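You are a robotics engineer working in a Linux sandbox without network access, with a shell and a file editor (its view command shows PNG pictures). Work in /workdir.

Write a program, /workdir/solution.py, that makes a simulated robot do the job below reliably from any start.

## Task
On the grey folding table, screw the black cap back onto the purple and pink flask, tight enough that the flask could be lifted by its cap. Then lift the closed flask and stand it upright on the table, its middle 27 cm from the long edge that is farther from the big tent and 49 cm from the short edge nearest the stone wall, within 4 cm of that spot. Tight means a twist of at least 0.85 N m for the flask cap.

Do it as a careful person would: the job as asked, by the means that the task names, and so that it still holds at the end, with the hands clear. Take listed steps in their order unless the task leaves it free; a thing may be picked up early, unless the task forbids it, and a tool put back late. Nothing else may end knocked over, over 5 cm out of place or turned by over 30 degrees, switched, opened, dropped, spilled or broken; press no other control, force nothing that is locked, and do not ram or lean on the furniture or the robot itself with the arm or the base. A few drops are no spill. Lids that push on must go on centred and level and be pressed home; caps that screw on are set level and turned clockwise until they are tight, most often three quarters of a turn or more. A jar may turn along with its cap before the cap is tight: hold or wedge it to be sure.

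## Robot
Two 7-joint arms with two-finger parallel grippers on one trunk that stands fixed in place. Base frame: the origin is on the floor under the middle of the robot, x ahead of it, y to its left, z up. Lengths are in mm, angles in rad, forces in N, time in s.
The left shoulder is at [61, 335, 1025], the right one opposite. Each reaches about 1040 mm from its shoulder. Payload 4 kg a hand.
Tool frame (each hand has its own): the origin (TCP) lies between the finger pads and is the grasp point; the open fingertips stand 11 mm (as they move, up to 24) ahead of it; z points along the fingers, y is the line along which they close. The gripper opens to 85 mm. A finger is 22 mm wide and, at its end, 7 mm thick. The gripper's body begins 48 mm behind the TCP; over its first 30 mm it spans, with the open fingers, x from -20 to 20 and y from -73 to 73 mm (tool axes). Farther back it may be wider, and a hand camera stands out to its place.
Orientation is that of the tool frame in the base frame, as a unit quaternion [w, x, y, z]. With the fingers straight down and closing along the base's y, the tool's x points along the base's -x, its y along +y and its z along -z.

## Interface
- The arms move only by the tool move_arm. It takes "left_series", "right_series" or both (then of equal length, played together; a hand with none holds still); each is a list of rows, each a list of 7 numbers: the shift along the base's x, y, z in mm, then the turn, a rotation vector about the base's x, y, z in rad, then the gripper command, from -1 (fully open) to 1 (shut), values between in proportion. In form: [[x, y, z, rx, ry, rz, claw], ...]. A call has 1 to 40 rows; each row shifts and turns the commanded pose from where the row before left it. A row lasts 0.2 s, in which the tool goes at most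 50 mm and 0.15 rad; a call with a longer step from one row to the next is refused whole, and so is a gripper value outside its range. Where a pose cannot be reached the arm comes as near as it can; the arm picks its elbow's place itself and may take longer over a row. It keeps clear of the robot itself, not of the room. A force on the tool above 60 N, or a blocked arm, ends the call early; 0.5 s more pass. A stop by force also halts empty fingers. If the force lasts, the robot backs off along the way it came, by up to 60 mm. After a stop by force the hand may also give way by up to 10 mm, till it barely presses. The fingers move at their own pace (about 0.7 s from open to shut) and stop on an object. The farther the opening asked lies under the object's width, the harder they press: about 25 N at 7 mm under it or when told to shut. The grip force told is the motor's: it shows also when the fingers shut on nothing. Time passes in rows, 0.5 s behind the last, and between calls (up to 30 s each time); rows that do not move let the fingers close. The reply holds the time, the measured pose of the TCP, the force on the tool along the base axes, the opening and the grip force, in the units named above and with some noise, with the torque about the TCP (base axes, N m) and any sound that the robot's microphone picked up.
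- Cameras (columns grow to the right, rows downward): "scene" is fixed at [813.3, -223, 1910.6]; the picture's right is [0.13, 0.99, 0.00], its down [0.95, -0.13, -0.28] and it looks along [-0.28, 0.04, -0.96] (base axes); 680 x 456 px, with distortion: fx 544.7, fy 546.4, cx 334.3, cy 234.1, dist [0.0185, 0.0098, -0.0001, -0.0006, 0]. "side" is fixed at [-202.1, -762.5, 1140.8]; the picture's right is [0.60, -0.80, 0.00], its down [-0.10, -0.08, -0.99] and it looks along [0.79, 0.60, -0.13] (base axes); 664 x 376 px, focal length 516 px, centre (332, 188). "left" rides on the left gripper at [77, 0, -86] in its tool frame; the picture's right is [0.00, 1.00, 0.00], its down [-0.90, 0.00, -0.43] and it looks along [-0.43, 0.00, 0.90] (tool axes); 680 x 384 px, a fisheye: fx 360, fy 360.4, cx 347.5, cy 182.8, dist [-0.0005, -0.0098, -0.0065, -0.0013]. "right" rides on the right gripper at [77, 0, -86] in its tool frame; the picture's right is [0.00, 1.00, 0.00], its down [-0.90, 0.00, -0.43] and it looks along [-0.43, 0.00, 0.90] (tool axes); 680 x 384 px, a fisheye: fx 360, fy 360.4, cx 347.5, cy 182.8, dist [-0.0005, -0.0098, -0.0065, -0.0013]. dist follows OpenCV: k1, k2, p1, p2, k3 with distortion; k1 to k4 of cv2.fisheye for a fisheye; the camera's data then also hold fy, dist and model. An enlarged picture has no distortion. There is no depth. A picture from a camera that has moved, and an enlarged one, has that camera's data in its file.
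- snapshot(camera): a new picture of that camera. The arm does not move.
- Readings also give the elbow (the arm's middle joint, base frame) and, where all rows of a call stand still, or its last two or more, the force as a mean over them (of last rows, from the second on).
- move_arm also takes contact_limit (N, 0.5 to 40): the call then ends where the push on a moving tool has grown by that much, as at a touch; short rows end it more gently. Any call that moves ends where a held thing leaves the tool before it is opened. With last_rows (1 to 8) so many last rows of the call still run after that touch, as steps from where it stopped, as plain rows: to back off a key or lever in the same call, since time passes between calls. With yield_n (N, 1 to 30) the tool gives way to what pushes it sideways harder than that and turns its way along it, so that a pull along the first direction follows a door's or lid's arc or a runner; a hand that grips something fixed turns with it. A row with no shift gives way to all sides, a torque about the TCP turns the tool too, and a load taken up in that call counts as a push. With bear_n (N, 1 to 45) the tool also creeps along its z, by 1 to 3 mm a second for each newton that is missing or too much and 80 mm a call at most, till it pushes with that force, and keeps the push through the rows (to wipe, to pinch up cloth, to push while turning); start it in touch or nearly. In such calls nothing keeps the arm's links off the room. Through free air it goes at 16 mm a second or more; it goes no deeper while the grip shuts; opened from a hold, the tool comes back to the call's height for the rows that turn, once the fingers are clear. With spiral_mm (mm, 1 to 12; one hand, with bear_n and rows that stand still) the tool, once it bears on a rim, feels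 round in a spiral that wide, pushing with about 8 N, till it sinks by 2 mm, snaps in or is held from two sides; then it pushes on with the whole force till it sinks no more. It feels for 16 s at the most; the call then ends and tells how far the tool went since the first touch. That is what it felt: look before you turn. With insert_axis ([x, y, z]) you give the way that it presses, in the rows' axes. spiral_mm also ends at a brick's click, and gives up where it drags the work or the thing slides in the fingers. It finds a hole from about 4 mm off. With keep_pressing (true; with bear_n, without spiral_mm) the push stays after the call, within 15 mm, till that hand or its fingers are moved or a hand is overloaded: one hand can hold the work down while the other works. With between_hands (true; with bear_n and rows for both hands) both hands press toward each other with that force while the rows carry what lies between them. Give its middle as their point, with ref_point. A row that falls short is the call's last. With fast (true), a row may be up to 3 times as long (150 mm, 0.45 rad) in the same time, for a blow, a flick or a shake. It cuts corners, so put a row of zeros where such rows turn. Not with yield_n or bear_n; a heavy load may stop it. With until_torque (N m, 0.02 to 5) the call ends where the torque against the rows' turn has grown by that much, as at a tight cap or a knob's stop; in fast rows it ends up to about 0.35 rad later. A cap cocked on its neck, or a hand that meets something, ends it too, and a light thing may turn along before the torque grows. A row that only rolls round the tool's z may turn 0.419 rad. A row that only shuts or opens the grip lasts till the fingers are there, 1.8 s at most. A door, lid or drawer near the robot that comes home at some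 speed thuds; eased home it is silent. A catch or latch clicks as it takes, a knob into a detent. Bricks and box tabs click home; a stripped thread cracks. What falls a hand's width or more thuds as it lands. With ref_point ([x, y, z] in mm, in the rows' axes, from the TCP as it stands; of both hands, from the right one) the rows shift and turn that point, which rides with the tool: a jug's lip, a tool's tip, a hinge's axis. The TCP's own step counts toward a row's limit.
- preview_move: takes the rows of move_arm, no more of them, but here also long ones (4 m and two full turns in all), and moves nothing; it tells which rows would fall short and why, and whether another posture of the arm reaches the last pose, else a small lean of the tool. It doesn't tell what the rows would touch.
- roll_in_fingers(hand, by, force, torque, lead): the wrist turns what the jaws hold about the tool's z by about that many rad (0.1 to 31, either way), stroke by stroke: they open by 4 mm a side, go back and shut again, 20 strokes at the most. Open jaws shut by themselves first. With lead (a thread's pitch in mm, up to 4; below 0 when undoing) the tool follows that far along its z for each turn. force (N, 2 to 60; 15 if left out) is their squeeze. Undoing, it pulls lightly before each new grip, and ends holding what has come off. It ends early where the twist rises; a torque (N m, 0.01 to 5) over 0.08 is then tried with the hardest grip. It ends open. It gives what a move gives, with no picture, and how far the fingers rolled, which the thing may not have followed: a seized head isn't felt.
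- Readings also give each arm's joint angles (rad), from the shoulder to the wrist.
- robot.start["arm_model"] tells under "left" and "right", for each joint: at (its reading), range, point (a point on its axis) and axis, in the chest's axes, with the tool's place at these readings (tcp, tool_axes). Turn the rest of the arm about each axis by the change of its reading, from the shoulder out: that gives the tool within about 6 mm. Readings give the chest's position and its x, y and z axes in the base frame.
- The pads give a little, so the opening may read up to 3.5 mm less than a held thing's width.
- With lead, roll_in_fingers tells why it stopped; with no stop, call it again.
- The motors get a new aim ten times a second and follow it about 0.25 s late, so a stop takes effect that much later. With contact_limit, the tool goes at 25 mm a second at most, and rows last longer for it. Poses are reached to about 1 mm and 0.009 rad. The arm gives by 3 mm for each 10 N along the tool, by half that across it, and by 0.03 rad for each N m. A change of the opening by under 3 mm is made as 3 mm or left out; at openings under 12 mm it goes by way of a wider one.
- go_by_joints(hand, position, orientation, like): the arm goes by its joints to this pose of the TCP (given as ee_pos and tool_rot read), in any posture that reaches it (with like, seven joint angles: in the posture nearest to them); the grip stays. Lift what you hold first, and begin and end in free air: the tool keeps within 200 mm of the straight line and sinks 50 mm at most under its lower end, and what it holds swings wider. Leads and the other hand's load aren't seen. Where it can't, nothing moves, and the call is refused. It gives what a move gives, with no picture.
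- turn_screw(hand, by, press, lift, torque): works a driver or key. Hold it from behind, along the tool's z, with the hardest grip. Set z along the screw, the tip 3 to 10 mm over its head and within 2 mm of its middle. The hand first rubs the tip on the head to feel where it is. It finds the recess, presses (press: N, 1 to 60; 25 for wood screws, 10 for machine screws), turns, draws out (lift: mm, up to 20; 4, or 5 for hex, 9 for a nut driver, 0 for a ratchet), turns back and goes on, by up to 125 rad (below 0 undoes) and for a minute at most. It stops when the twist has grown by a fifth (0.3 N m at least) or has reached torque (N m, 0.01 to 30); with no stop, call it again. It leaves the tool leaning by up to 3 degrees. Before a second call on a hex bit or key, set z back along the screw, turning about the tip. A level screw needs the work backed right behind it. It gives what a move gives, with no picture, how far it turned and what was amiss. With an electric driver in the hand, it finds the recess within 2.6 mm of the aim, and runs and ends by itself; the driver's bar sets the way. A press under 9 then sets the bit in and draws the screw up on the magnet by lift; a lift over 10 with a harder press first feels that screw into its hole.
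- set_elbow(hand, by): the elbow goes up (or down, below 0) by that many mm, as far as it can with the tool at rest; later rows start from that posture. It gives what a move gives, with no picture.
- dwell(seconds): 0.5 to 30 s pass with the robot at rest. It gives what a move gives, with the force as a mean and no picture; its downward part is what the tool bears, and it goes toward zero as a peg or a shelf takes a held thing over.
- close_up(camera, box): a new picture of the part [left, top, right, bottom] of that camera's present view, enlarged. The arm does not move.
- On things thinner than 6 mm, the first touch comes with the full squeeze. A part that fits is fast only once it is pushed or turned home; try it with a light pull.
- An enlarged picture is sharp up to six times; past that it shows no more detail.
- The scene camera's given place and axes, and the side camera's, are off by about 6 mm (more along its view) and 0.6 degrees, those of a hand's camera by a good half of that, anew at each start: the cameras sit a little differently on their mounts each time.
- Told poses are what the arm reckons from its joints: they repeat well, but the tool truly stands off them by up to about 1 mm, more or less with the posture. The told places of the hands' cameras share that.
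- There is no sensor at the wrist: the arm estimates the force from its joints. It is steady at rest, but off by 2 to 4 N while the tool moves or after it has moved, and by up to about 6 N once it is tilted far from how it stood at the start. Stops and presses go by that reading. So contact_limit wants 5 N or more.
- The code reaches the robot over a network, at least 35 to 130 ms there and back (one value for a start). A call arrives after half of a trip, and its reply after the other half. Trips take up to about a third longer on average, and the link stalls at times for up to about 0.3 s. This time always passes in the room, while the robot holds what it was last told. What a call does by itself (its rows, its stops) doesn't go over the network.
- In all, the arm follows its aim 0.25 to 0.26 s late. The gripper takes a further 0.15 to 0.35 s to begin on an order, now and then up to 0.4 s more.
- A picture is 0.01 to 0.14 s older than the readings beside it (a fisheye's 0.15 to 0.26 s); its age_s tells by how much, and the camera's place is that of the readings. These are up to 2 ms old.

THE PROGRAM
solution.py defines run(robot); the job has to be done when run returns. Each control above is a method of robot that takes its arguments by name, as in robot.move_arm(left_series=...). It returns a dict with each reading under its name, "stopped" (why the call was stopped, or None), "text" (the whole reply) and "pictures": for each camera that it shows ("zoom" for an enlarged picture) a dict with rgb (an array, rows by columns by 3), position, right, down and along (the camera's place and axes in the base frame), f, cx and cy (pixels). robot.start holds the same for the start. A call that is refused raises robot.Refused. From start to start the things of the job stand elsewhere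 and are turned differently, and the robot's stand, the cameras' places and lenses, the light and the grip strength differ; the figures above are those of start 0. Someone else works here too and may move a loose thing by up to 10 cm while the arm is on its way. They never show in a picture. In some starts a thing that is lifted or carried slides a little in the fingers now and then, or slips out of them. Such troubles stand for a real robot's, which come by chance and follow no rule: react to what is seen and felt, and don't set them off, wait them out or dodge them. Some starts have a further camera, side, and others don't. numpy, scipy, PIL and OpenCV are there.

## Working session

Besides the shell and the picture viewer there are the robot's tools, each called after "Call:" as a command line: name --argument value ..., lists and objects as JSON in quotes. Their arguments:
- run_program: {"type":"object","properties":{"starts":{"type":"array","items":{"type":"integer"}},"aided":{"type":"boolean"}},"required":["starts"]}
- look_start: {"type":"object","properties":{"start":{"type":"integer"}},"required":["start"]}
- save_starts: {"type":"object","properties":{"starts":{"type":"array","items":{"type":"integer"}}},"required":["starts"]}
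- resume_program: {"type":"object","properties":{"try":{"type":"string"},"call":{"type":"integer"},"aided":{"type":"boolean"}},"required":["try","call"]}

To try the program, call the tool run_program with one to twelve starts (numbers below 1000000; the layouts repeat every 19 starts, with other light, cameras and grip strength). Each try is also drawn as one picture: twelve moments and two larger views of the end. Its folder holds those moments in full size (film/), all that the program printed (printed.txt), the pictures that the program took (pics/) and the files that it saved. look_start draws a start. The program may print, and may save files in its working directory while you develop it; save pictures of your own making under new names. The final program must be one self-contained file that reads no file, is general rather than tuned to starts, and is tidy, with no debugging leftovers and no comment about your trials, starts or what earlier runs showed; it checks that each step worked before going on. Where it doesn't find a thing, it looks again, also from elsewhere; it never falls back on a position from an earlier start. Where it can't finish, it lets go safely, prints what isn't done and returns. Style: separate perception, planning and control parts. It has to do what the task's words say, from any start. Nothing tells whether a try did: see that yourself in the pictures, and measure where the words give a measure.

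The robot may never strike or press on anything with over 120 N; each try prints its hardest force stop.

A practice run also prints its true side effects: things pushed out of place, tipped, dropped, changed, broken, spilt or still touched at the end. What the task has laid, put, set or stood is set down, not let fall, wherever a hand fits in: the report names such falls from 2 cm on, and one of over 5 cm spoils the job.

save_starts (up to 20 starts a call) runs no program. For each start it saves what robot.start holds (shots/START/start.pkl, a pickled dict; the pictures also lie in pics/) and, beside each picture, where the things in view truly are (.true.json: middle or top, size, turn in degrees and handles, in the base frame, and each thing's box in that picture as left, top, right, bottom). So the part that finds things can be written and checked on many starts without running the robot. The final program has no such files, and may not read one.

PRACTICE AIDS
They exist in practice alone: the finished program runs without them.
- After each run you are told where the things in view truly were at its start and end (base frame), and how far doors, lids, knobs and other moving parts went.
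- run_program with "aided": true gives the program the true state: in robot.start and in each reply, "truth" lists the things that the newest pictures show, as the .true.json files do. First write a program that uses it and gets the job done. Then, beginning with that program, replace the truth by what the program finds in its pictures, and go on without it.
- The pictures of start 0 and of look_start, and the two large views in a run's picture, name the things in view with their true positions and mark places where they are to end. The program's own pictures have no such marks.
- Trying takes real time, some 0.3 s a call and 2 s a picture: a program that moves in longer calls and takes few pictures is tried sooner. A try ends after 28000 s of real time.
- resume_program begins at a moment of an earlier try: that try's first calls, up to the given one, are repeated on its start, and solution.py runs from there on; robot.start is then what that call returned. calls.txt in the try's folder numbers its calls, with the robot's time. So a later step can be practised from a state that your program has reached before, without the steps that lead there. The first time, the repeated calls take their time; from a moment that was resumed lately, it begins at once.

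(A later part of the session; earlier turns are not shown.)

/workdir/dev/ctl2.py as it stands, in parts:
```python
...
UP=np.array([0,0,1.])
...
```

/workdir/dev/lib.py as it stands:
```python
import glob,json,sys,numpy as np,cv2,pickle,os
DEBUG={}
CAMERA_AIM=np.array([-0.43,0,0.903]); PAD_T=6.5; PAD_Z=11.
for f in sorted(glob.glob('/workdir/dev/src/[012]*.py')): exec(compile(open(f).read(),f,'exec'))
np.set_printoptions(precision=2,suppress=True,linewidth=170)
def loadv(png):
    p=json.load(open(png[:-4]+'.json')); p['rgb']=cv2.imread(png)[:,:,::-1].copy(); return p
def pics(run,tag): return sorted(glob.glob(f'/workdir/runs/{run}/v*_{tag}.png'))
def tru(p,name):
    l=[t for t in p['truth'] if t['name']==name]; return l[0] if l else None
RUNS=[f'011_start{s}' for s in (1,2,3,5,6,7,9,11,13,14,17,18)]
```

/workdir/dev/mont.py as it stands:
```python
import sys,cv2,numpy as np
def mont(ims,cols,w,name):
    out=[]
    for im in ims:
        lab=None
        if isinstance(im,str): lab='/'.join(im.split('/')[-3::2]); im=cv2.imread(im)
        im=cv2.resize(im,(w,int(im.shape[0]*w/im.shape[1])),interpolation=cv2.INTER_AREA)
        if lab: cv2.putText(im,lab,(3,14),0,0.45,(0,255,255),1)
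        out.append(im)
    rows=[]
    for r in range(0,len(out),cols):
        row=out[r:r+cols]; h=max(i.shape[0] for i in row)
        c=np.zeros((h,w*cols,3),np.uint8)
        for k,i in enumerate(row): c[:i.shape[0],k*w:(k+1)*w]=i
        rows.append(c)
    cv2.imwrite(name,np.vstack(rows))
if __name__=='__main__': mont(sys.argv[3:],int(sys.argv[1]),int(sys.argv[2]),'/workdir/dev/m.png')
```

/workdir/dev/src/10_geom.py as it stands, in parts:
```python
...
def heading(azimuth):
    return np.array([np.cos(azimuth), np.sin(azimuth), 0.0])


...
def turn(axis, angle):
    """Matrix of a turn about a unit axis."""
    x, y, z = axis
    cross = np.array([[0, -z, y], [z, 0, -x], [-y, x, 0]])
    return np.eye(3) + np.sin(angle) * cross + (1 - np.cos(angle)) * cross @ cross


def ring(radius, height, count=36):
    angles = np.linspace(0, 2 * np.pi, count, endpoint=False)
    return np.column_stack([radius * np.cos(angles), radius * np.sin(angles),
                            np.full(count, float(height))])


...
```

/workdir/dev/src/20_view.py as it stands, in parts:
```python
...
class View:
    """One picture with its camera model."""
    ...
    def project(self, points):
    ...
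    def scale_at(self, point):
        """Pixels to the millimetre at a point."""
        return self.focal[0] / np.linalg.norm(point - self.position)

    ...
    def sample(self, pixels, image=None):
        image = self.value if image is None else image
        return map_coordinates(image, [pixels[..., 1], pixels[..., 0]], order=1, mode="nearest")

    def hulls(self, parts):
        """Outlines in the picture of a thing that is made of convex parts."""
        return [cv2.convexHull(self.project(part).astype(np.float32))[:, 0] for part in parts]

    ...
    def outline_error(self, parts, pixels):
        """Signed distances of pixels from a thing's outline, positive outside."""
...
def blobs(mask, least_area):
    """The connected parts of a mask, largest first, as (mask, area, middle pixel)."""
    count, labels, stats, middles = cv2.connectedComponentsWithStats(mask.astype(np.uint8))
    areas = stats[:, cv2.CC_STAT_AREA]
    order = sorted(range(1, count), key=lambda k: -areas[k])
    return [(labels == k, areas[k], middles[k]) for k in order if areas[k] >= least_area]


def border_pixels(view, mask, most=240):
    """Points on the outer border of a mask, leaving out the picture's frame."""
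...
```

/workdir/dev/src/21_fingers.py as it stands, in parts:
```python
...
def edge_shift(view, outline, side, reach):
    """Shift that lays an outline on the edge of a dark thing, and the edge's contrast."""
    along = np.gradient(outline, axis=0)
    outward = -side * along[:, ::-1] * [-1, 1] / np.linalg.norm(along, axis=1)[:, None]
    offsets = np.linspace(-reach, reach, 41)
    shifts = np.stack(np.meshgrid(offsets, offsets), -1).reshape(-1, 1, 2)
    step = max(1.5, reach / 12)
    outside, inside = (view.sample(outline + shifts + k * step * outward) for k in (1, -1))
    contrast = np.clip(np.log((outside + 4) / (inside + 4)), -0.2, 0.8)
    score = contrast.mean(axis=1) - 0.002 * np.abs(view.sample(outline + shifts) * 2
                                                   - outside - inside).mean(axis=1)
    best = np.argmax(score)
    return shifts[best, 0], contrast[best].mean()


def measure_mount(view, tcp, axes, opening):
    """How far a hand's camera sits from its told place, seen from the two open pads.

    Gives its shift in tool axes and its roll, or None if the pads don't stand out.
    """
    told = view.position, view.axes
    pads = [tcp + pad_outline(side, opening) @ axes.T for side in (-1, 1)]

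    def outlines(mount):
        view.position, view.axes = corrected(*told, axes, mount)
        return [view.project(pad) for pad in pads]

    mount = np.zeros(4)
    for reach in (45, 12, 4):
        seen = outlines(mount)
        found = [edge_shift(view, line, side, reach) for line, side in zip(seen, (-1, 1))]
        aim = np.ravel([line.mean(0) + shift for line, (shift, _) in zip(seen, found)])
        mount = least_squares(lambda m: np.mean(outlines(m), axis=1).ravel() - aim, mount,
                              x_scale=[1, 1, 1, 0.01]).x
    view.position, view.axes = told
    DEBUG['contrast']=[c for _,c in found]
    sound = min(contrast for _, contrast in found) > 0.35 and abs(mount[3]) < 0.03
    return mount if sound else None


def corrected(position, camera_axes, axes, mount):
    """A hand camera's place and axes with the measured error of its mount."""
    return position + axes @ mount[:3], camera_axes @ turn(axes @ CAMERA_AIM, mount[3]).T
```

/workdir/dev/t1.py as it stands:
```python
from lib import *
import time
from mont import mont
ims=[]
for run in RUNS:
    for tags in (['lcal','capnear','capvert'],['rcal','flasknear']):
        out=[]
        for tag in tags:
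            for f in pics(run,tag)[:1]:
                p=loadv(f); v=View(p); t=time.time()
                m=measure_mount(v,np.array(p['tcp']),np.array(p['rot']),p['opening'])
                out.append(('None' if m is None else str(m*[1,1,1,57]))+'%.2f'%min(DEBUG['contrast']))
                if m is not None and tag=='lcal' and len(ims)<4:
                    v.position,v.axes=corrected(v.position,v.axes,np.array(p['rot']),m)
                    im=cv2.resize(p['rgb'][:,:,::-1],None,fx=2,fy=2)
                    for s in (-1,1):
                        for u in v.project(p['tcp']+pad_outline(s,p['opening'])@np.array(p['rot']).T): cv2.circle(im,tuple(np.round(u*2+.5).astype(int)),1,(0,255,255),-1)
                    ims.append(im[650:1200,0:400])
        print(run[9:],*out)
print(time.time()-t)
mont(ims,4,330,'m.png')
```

View /workdir/dev/m.png

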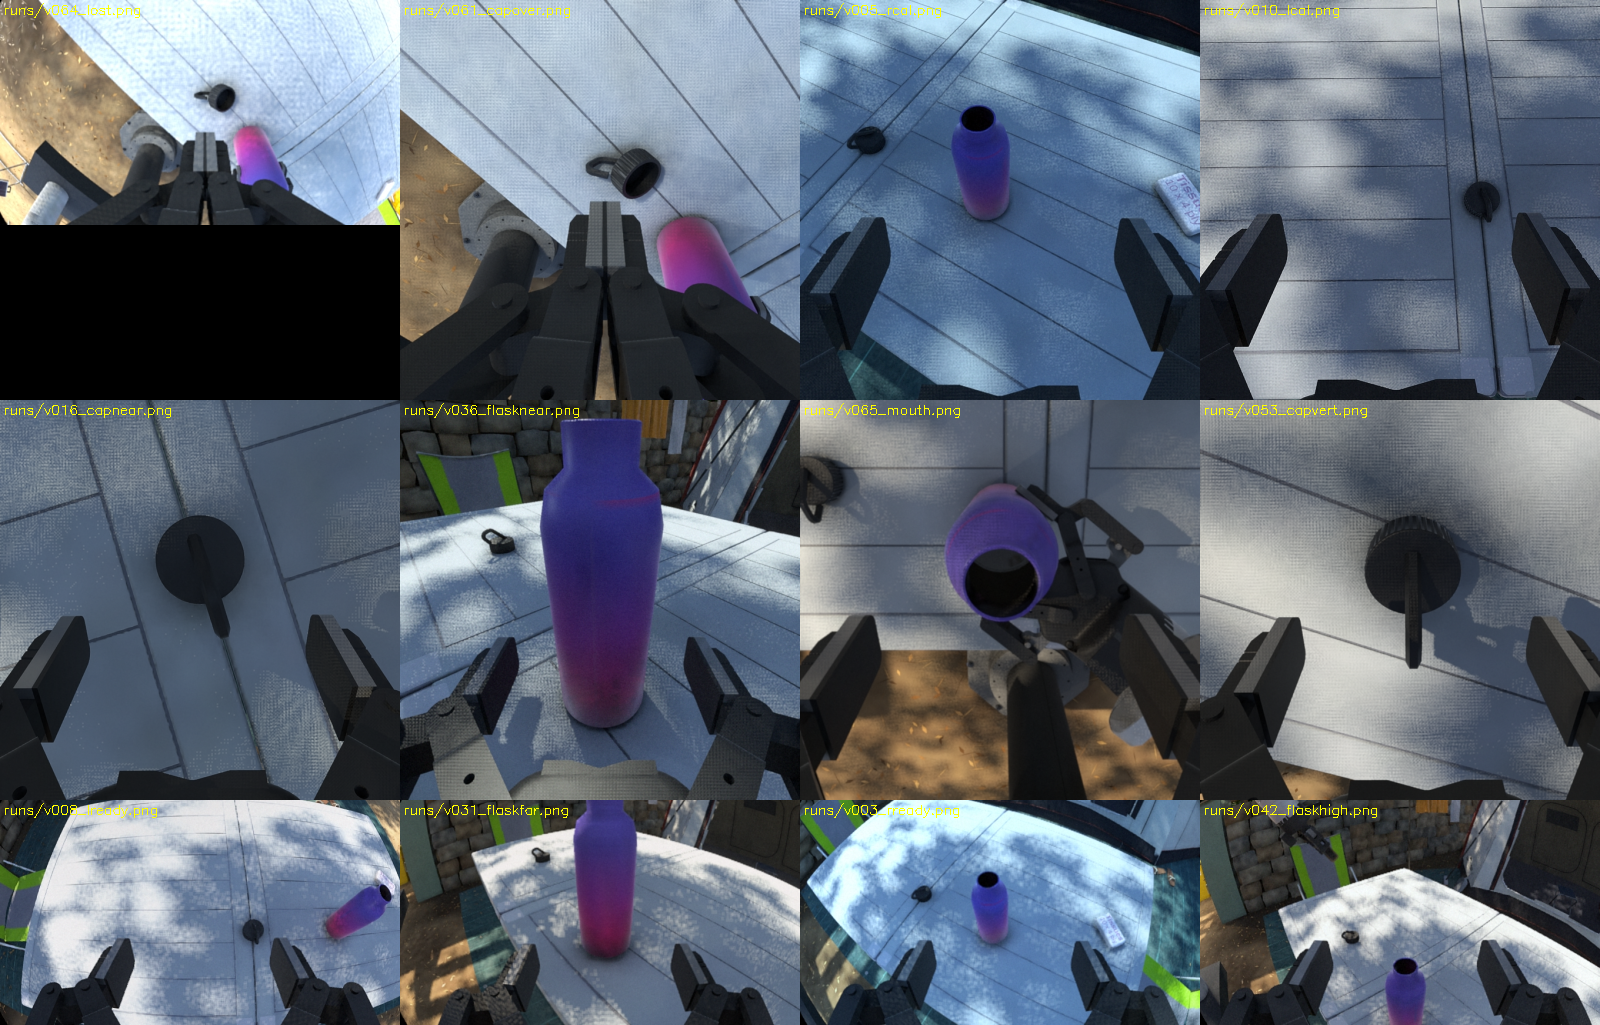

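```bash
cd /workdir/dev; python3 - <<'E'
s=open('src/21_fingers.py').read()
a=s.index("    along = np.gradient"); b=s.index("def measure_mount")
s=s[:a]+'''    along = np.gradient(outline, axis=0)
    outward = side * along[:, ::-1] * [-1, 1] / np.linalg.norm(along, axis=1)[:, None]
    step = max(1.2, reach / 15) * outward
    offsets = np.linspace(-reach, reach, 41)
    shifts = np.stack(np.meshgrid(offsets, offsets), -1).reshape(-1, 1, 2)
    outside, inside = view.sample(outline + shifts + step), view.sample(outline + shifts - step)
    contrast = np.tanh(2 * (outside - inside) / np.percentile(view.value, 60)).mean(axis=1)
    return shifts[np.argmax(contrast), 0], contrast.max()


'''+s[b:]
open('src/21_fingers.py','w').write(s)
E
python3 t1.py
```

```text
1 [-3.43  2.54  5.37 -0.03]0.41 [-3.66  2.51  5.32  0.08]0.42 [-3.78  2.6   5.26 -0.11]0.54
1 [ 0.68 -2.71  2.6  -0.33]0.39 [ 0.56 -2.96  2.51 -0.44]0.57
2 [ 0.24  2.   -2.95  0.27]0.49 [ 0.33  1.9  -2.78  0.3 ]0.49 [ 0.36  2.24 -2.67  0.32]0.41
2 [ 2.74 -1.03 -2.94 -0.32]0.53 [ 2.5  -1.27 -3.01 -0.28]0.58
3 [-3.56  1.21  4.89 -0.13]0.37 [-3.48  1.12  5.27 -0.1 ]0.53 [-3.19  0.85  5.12 -0.1 ]0.58
3 [-0.64 -1.42  3.57 -0.01]0.40 [-0.83 -1.82  3.77 -0.07]0.60
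5 None0.34 [ 0.84 -0.15  1.61  0.28]0.50 [ 0.56 -0.07  1.46  0.28]0.41
5 [-3.3  -4.2   3.1   0.09]0.50 [-3.03 -4.19  2.9   0.17]0.57
6 [-1.49 -3.22  3.1  -0.05]0.47 [-1.52 -3.11  2.64 -0.07]0.52 [-1.65 -3.14  3.15 -0.05]0.58
6 [-0.76 -5.43  2.1   0.06]0.49 [-0.67 -5.68  1.98 -0.13]0.56
7 None0.26 [ 0.13  1.46 -3.81 -0.13]0.44 [-0.26  1.47 -4.2  -0.03]0.49
7 [ 5.23 -2.06 -6.22  0.2 ]0.48 [ 5.28 -2.47 -6.22  0.09]0.60
9 None0.34 [-3.7   1.56  4.25  0.09]0.44 [-3.67  1.66  4.04  0.15]0.42
9 [-2.76 -1.91  4.34  0.09]0.45 [-2.67 -1.67  4.66 -0.04]0.54
11 [-1.72 -2.68 -2.82 -0.34]0.52 [-1.76 -2.54 -2.89 -0.34]0.58 [-1.52 -2.89 -2.8  -0.36]0.59
11 [-1.55  0.22 -5.99  0.14]0.60 [-1.61  0.51 -6.06  0.18]0.63
13 [ 3.86  2.44 -6.46  0.11]0.43 [ 3.87  2.66 -6.61  0.19]0.48 [ 3.85  2.48 -6.82  0.14]0.45
13 [ 6.07 -1.77 -4.74  0.68]0.38 None0.27
14 [ 3.06  0.12 -2.13  0.06]0.44 [ 3.48 -0.24 -2.34  0.03]0.46 [ 3.32 -0.   -2.19  0.1 ]0.53
14 [ 1.56 -1.46 -2.06 -0.23]0.46 [ 1.65 -1.68 -2.   -0.27]0.62
17 [ 1.12 -0.24  0.98 -0.13]0.41 [ 1.2  -0.32  0.97 -0.11]0.48 [ 1.   -0.09  0.97 -0.05]0.59
17 None0.32 [ 0.74 -0.19  2.1   0.03]0.53
18 [ 2.66 -3.93 -4.32  0.56]0.38 [ 2.58 -4.22 -4.25  0.56]0.41 None0.31
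18 [ 7.64 -0.69 -6.4  -0.33]0.40 [ 7.53 -0.27 -6.13  0.  ]0.51
0.06668877601623535
```

```bash
cd /workdir/dev; sed -i 's/> 0.35 and abs/> 0.25 and abs/' src/21_fingers.py; cat >> lib.py <<'E'
_m={}
def mount_of(run,hand):
    if (run,hand) not in _m:
        p=loadv(pics(run,hand[0]+'cal')[0]); _m[run,hand]=measure_mount(View(p),np.array(p['tcp']),np.array(p['rot']),p['opening'])
    return _m[run,hand]
def cview(f):
    p=loadv(f); v=View(p); run=f.split('/')[-2]
    v.position,v.axes=corrected(v.position,v.axes,np.array(p['rot']),mount_of(run,p['hand'])); return v,p
def draw(v,parts,pix=None,crop=None,s=2):
    im=cv2.resize((255*(v.rgb[:,:,::-1]/255.)**0.7).astype(np.uint8),None,fx=s,fy=s)
    H=v.hulls(parts)
    for h in H: cv2.polylines(im,[np.round(h*s+(s-1)/2).astype(np.int32)],True,(0,255,255),1)
    if pix is not None:
        for u in pix: cv2.circle(im,tuple(np.round(u*s+(s-1)/2).astype(int)),1,(0,0,255),-1)
    a=np.vstack(H)*s; c=(a.min(0)+a.max(0))/2; r=(a.max(0)-a.min(0)).max()*0.62
    return cv2.getRectSubPix(im,(int(2*r),int(2*r)),(float(c[0]),float(c[1])))
E
cat > t2.py <<'E'
from lib import *
from mont import mont
def fparts(prof,c): 
    return [np.vstack([ring(*prof[i]),ring(*prof[i+1])])+c for i in range(len(prof)-1)]
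def mag(v):
    f=cv2.GaussianBlur(v.rgb.astype(np.float32),(0,0),1.0); m=(f[...,0]+f[...,2])/2
    return (m-f[...,1])/(m+10)
data=[]
for run in RUNS:
    if run.endswith('t6'): continue
    for tag in ['flasknear','flaskfarz']:
        v,p=cview(pics(run,tag)[0]); c=np.array(tru(p,'drinking flask')['centre']); c[2]=720
        b=blobs(cv2.morphologyEx((mag(v)>0.2).astype(np.uint8),cv2.MORPH_OPEN,np.ones((3,3))),500)[0][0]
        data.append((v,c,border_pixels(v,b,150),p))
def prof(x): return [(x[0],0),(x[1],x[2]),(x[1],x[3]),(x[4],x[5]),(x[6],x[7]),(x[6],217)]
x0=[33,37,8,168,35,182,21,195]
def res(x):
    return np.concatenate([v.outline_error(fparts(prof(x[:8]),c+np.r_[x[8+2*i:10+2*i],0]),px) for i,(v,c,px,p) in enumerate(data[:12])]+[x[8:]*2])
r=least_squares(res,np.r_[x0,np.zeros(24)],loss='cauchy',f_scale=1.5,diff_step=1e-3,x_scale=1,max_nfev=15,jac=lambda x:np.column_stack([(res(x+0.05*e)-r0)/0.05 for r0 in [res(x)] for e in np.eye(len(x))]))
print(r.x[:8]); P=prof(r.x[:8]); ims=[]
for v,c,px,p in data:
    g=lambda x:v.outline_error(fparts(P,c+x),px)
    s=least_squares(g,np.zeros(3),loss='cauchy',f_scale=1.5,jac=lambda x:np.column_stack([(g(x+0.05*e)-g(x))/0.05 for e in np.eye(3)]))
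    R=np.array(p['rot']); print(np.array([s.x@R[:,2],s.x@R[:,1],s.x[2]]),np.mean(np.abs(s.fun)<2).round(2),end=' | ')
    ims.append(draw(v,fparts(P,c+s.x),px))
mont(ims[0:8:2],4,400,'m.png')
E
python3 t2.py
```

```text
[ 32.52  37.34  19.79 165.17  33.19 184.76  20.92 195.98]
[-1.07  0.34 -0.17] 0.86 | [-1.72  0.12  0.24] 0.94 | [0.79 0.05 0.34] 0.84 | [-0.93  0.2  -0.3 ] 0.99 | [-1.22  0.84  0.68] 0.94 | [-1.89  1.08  1.11] 0.96 | [-0.83  0.88  0.06] 0.91 | [-1.68  1.19  0.41] 0.97 | [-0.57  0.59  0.72] 0.89 | [ 0.49  0.94 -1.08] 0.87 | [-0.46  0.21 -0.63] 0.79 | [-1.52  1.08 -0.77] 0.99 | [-1.67  0.46  0.08] 0.89 | [-2.35  0.55  0.34] 0.97 | [1.26 1.16 0.22] 0.84 | [-0.58  1.55  0.34] 0.93 | [-0.3   0.35  0.24] 0.84 | [-1.41  0.25  0.63] 0.98 | [-0.3  -0.74  0.67] 0.67 | [-0.2  -1.57  1.47] 0.91 | [ 0.24 -0.58  0.35] 0.8 | [-0.75 -0.77  0.13] 0.9 | 
```

View /workdir/dev/m.png

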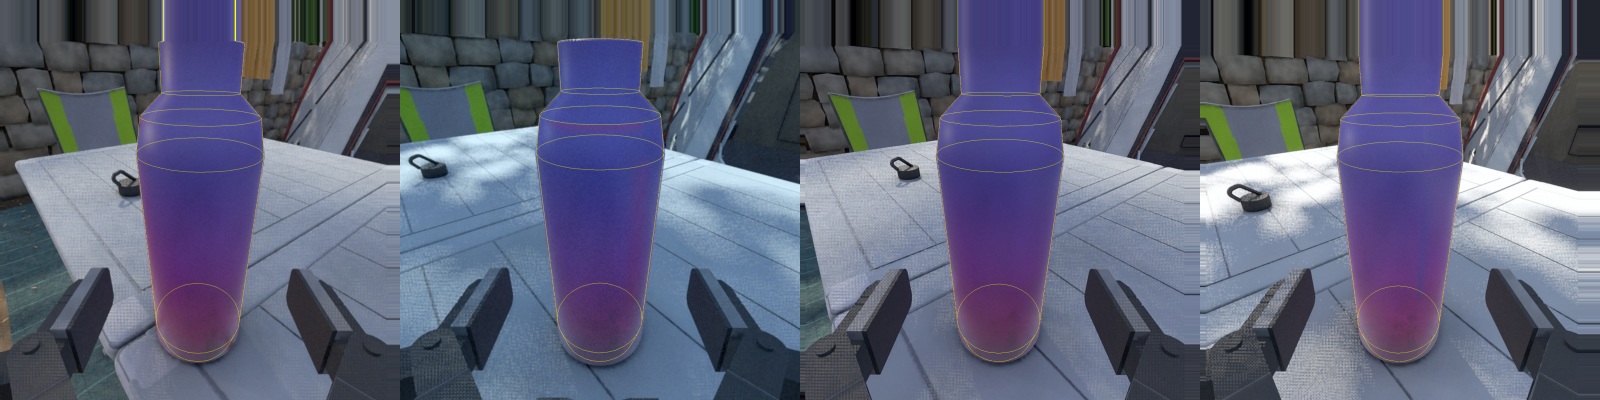

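```bash
cd /workdir/dev; cat > t3.py <<'E'
from lib import *
from mont import mont
def capparts(x):
    R,H,w,t=x[:4]; line=np.reshape(x[4:],(-1,2))
    parts=[np.vstack([ring(R,0),ring(R,H)])]
    a=np.arange(8)*np.pi/4
    knot=np.array([(t*np.cos(k),s*w,t*np.sin(k)) for k in a for s in (-1,1)])
    for p,q in zip(line,line[1:]):
        parts.append(np.vstack([knot+[p[0],0,p[1]],knot+[q[0],0,q[1]]]))
    return parts
def place(parts,c,R): return [p@R.T+c for p in parts]
data=[]
for run in RUNS[:4]+RUNS[5:9]:
    for tag in ['capnear','capvert','flasknear']:
        v,p=cview(pics(run,tag)[-1]); t=tru(p,'flask cap'); a=np.radians(t['yaw'])
        c=np.array(t['centre'])-9.5*heading(a); c[2]=720
        u=v.project(c+UP*12); s=v.scale_at(c); Y,X=np.mgrid[:680,:680]; d=np.hypot(X-u[0],Y-u[1])/s
        core=np.median(v.value[d<12]); shade=np.percentile(v.value[(d>32)&(d<50)],30)
        m=(v.value<core+0.5*(shade-core))&(d<62)
        k=int(s*2.2)|1
        if k>1: m=cv2.morphologyEx(m.astype(np.uint8),cv2.MORPH_OPEN,cv2.getStructuringElement(2,(k,k)))
        b=[b for b in blobs(m,50) if b[0][int(u[1]),int(u[0])]][0][0]
        data.append((v,c,a,border_pixels(v,b,120),p,tag))
x0=np.array([25,21,3,3, -8,21, 22,50, 32,52, 40,45, 40,36, 23,20.])
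N=len(x0)
def res1(x,y,d): v,c,a,px=d[:4]; return np.r_[v.outline_error(place(capparts(x),c+y[:3],turn(UP,a+y[3]/50)),px),y*1.0]
def jac(g,x): r0=g(x); return np.column_stack([(g(x+0.05*e)-r0)/0.05 for e in np.eye(len(x))])
x=x0.copy(); Y=np.zeros((len(data),4))
for it in range(5):
    for i,d in enumerate(data):
        g=lambda y:res1(x,y,d); Y[i]=least_squares(g,Y[i],loss='cauchy',f_scale=1.,jac=lambda y:jac(g,y),max_nfev=10).x
    g=lambda x:np.concatenate([res1(x,y,d) for y,d in zip(Y,data)]+[0.5*(x-x0)])
    x=least_squares(g,x,loss='cauchy',f_scale=1.,jac=lambda y:jac(g,y),max_nfev=6).x
print(x); a=np.vstack(capparts(x)); print(a.min(0),a.max(0)); ims=[]
for y,d in zip(Y,data):
    v,c,a,px,p,tag=d; g=lambda y:res1(x,y,d)[:-4]; s=least_squares(g,y,loss='cauchy',f_scale=1.,jac=lambda y:jac(g,y)); y=s.x
    if tag!='flasknear': print(tag,y,np.mean(np.abs(s.fun)<1.5).round(2),end='\n' if tag=='capvert' else '  ')
    ims.append(draw(v,place(capparts(x),c+Y[len(ims)][:3],turn(UP,a+y[3]/50)),px,s=2 if tag!='flasknear' else 6))
mont(ims[:6]+ims[12:18],6,260,'m.png')
from scipy.spatial import ConvexHull
P=np.vstack(capparts(x)); h=ConvexHull(P)
for com in ([3,0,17],[5,0,19]):
    seen=[]
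    for e,s in zip(h.equations,h.simplices):
        n=e[:3]; q=com-n*(n@com+e[3]); T=P[s]; w=np.linalg.lstsq(np.c_[T[1]-T[0],T[2]-T[0]],q-T[0],rcond=None)[0]
        if w.min()>=0 and w.sum()<=1 and n[1]>=0: seen.append((round(np.degrees(np.arccos(-n[2]))),round(np.degrees(np.arctan2(n[1],n[0]))),round(-(n@com+e[3]),1)))
    print([tuple(map(float,s)) for s in sorted(seen)])
E
python3 t3.py
```

```text
Traceback (most recent call last):
  File "/workdir/dev/t3.py", line 22, in <module>
    b=[b for b in blobs(m,50) if b[0][int(u[1]),int(u[0])]][0][0]
      ~~~~~~~~~~~~~~~~~~~~~~~~~~~~~~~~~~~~~~~~~~~~~~~~~~~~~^^^
IndexError: list index out of range
```

View /workdir/dev/m.png

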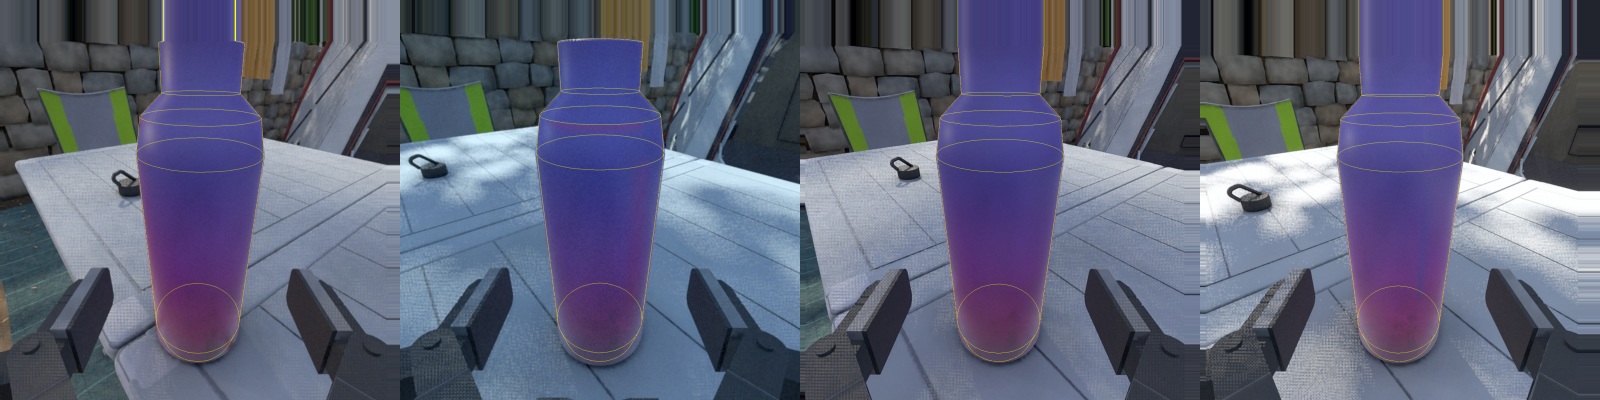

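```bash
cd /workdir; ls; ls dev dev/src runs; cat dev/src/*.py
```

```text
dev
pics
runs
shots
solution.py
start0
dev:
cam.py
ctl.py
ctl2.py
exp1.py
exp2.py
exp3.py
exp4.py
exp5.py
exp6.py
kin.py
left_a.png
lib.py
m.png
model.py
mont.py
o.png
right_a.png
scene_a.png
scene_b.png
sheet.py
side_a.png
src
t1.py
t2.py
t3.py

dev/src:
00_head.py
10_geom.py
20_view.py
21_fingers.py

runs:
002_start14
003_start0
004_start15
005_start15
006_start15
007_start15
008_start10
008_start12
008_start16
009_start16
010_start10
011_start1
011_start11
011_start13
011_start14
011_start17
011_start18
011_start2
011_start3
011_start5
011_start6
011_start7
011_start9
"""Screw the black cap onto the flask, then stand the flask on its spot on the table.

The right hand holds and carries the flask from the side; the left hand fetches the
cap and turns it from above. Lengths are in mm and angles in rad, in the base frame.
"""
from dataclasses import dataclass

import cv2
import numpy as np
from scipy.ndimage import map_coordinates
from scipy.optimize import least_squares
from scipy.spatial.transform import Rotation

UP = np.array([0.0, 0.0, 1.0])

# ======================================================================================
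# Geometry
# ======================================================================================

def wrap(angle):
    return (angle + np.pi) % (2 * np.pi) - np.pi


def heading(azimuth):
    return np.array([np.cos(azimuth), np.sin(azimuth), 0.0])


def bearing(vector):
    return np.arctan2(vector[1], vector[0])


def gap(a, b):
    """Level distance between two points."""
    return float(np.hypot(a[0] - b[0], a[1] - b[1]))


def turn(axis, angle):
    """Matrix of a turn about a unit axis."""
    x, y, z = axis
    cross = np.array([[0, -z, y], [z, 0, -x], [-y, x, 0]])
    return np.eye(3) + np.sin(angle) * cross + (1 - np.cos(angle)) * cross @ cross


def ring(radius, height, count=36):
    angles = np.linspace(0, 2 * np.pi, count, endpoint=False)
    return np.column_stack([radius * np.cos(angles), radius * np.sin(angles),
                            np.full(count, float(height))])


def tool_axes(azimuth, lean):
    """Jaws level, fingers leaning from straight down toward the azimuth, camera on top."""
    z = np.sin(lean) * heading(azimuth) - np.cos(lean) * UP
    x = np.cos(lean) * heading(azimuth) + np.sin(lean) * UP
    return np.column_stack([x, np.cross(z, x), z])


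def pose_at(point, azimuth, lean):
    """A hand pose is the array [x, y, z, azimuth, lean]."""
    return np.r_[point, azimuth, lean]


def raised(pose, height):
    return pose + [0, 0, height, 0, 0]


def backed(pose, distance):
    """The pose drawn back along the fingers."""
    return pose_at(pose[:3] - distance * tool_axes(*pose[3:])[:, 2], *pose[3:])


# ======================================================================================
# Perception
# ======================================================================================

class View:
    """One picture with its camera model."""

    def __init__(self, picture):
        self.rgb = picture["rgb"]
        self.position = np.array(picture["position"], float)
        self.axes = np.array([picture[k] for k in ("right", "down", "along")], float)
        self.focal = np.array([picture["f"], picture.get("fy", picture["f"])], float)
        self.centre = np.array([picture["cx"], picture["cy"]], float)
        self.fisheye = picture.get("model") == "fisheye"
        self.dist = np.array(picture.get("dist", np.zeros(5)), float)
        self.value = cv2.GaussianBlur(self.rgb.max(axis=2).astype(np.float32), (0, 0), 0.8)

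    def project(self, points):
        x, y, z = np.moveaxis((points - self.position) @ self.axes.T, -1, 0)
        across = np.hypot(x, y) + 1e-9
        if self.fisheye:
            radius, terms = np.minimum(np.arctan2(across, z), 1.4), self.dist
        else:
            radius, terms = across / np.maximum(z, 0.3 * across), self.dist[[0, 1, 4]]
        radius = radius * np.polyval([*terms[::-1], 1.0], radius ** 2)
        return np.stack([x, y], -1) * (radius / across)[..., None] * self.focal + self.centre

    def on_level(self, pixel, height):
        """Where the ray through a pixel meets a level plane; None if it doesn't."""
        point = ((np.asarray(pixel, float) - self.centre) / self.focal).reshape(1, 1, 2)
        undistort = cv2.fisheye.undistortPoints if self.fisheye else cv2.undistortPoints
        ray = np.r_[undistort(point, np.eye(3), self.dist).ravel(), 1.0] @ self.axes
        reach = (height - self.position[2]) / (ray[2] or 1e-9)
        return self.position + reach * ray if reach > 0 else None

    def scale_at(self, point):
        """Pixels to the millimetre at a point."""
        return self.focal[0] / np.linalg.norm(point - self.position)

    def shows(self, pixels, margin=3):
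        size = np.array(self.value.shape[::-1])
        return np.all((pixels >= margin) & (pixels < size - margin), axis=-1)

    def sample(self, pixels, image=None):
        image = self.value if image is None else image
        return map_coordinates(image, [pixels[..., 1], pixels[..., 0]], order=1, mode="nearest")

    def hulls(self, parts):
        """Outlines in the picture of a thing that is made of convex parts."""
        return [cv2.convexHull(self.project(part).astype(np.float32))[:, 0] for part in parts]

    def silhouette(self, parts):
        mask = np.zeros(self.value.shape, np.uint8)
        for hull in self.hulls(parts):
            cv2.fillConvexPoly(mask, np.round(hull).astype(np.int32), 1)
        return mask > 0

    def outline_error(self, parts, pixels):
        """Signed distances of pixels from a thing's outline, positive outside."""
        error = np.full(len(pixels), np.inf)
        for hull in self.hulls(parts):
            sides = np.roll(hull, -1, axis=0) - hull
            normals = sides[:, ::-1] * [1, -1] / (np.linalg.norm(sides, axis=1)[:, None] + 1e-9)
            error = np.minimum(error, (pixels @ normals.T - np.sum(hull * normals, 1)).max(1))
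        return error


def blobs(mask, least_area):
    """The connected parts of a mask, largest first, as (mask, area, middle pixel)."""
    count, labels, stats, middles = cv2.connectedComponentsWithStats(mask.astype(np.uint8))
    areas = stats[:, cv2.CC_STAT_AREA]
    order = sorted(range(1, count), key=lambda k: -areas[k])
    return [(labels == k, areas[k], middles[k]) for k in order if areas[k] >= least_area]


def border_pixels(view, mask, most=240):
    """Points on the outer border of a mask, leaving out the picture's frame."""
    fine = cv2.resize(mask.astype(np.uint8) * 255, None, fx=2, fy=2) > 127
    contours, _ = cv2.findContours(fine.astype(np.uint8), cv2.RETR_EXTERNAL,
                                   cv2.CHAIN_APPROX_NONE)
    pixels = np.vstack(contours)[:, 0] / 2.0 - 0.25
    pixels = pixels[view.shows(pixels)]
    return pixels[::len(pixels) // most + 1]


def pad_outline(side, opening):
    """Points along the outline of an open finger pad, as the hand's camera sees it."""
    inner = opening / 2
    corners = np.array([(11, inner + PAD_T, -8), (11, inner + PAD_T, PAD_Z-3.0), (9.5, inner + PAD_T, PAD_Z-0.8),
                        (9.5, inner, PAD_Z-0.8), (7, inner, PAD_Z), (-7, inner, PAD_Z), (-9.8, inner, PAD_Z-1.2),
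                        (-11, inner, PAD_Z-4), (-11, inner, -22)]) * [1, side, 1]
    length = np.r_[0, np.cumsum(np.linalg.norm(np.diff(corners, axis=0), axis=1))]
    steps = np.arange(0, length[-1], 1.0)
    return np.column_stack([np.interp(steps, length, column) for column in corners.T])


def edge_shift(view, outline, side, reach):
    """Shift that lays an outline on the edge of a dark thing, and the edge's contrast."""
    along = np.gradient(outline, axis=0)
    outward = side * along[:, ::-1] * [-1, 1] / np.linalg.norm(along, axis=1)[:, None]
    step = max(1.2, reach / 15) * outward
    offsets = np.linspace(-reach, reach, 41)
    shifts = np.stack(np.meshgrid(offsets, offsets), -1).reshape(-1, 1, 2)
    outside, inside = view.sample(outline + shifts + step), view.sample(outline + shifts - step)
    contrast = np.tanh(2 * (outside - inside) / np.percentile(view.value, 60)).mean(axis=1)
    return shifts[np.argmax(contrast), 0], contrast.max()


def measure_mount(view, tcp, axes, opening):
    """How far a hand's camera sits from its told place, seen from the two open pads.

    Gives its shift in tool axes and its roll, or None if the pads don't stand out.
    """
    told = view.position, view.axes
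    pads = [tcp + pad_outline(side, opening) @ axes.T for side in (-1, 1)]

    def outlines(mount):
        view.position, view.axes = corrected(*told, axes, mount)
        return [view.project(pad) for pad in pads]

    mount = np.zeros(4)
    for reach in (45, 12, 4):
        seen = outlines(mount)
        found = [edge_shift(view, line, side, reach) for line, side in zip(seen, (-1, 1))]
        aim = np.ravel([line.mean(0) + shift for line, (shift, _) in zip(seen, found)])
        mount = least_squares(lambda m: np.mean(outlines(m), axis=1).ravel() - aim, mount,
                              x_scale=[1, 1, 1, 0.01]).x
    view.position, view.axes = told
    DEBUG['contrast']=[c for _,c in found]
    sound = min(contrast for _, contrast in found) > 0.25 and abs(mount[3]) < 0.03
    return mount if sound else None


def corrected(position, camera_axes, axes, mount):
    """A hand camera's place and axes with the measured error of its mount."""
    return position + axes @ mount[:3], camera_axes @ turn(axes @ CAMERA_AIM, mount[3]).T
```

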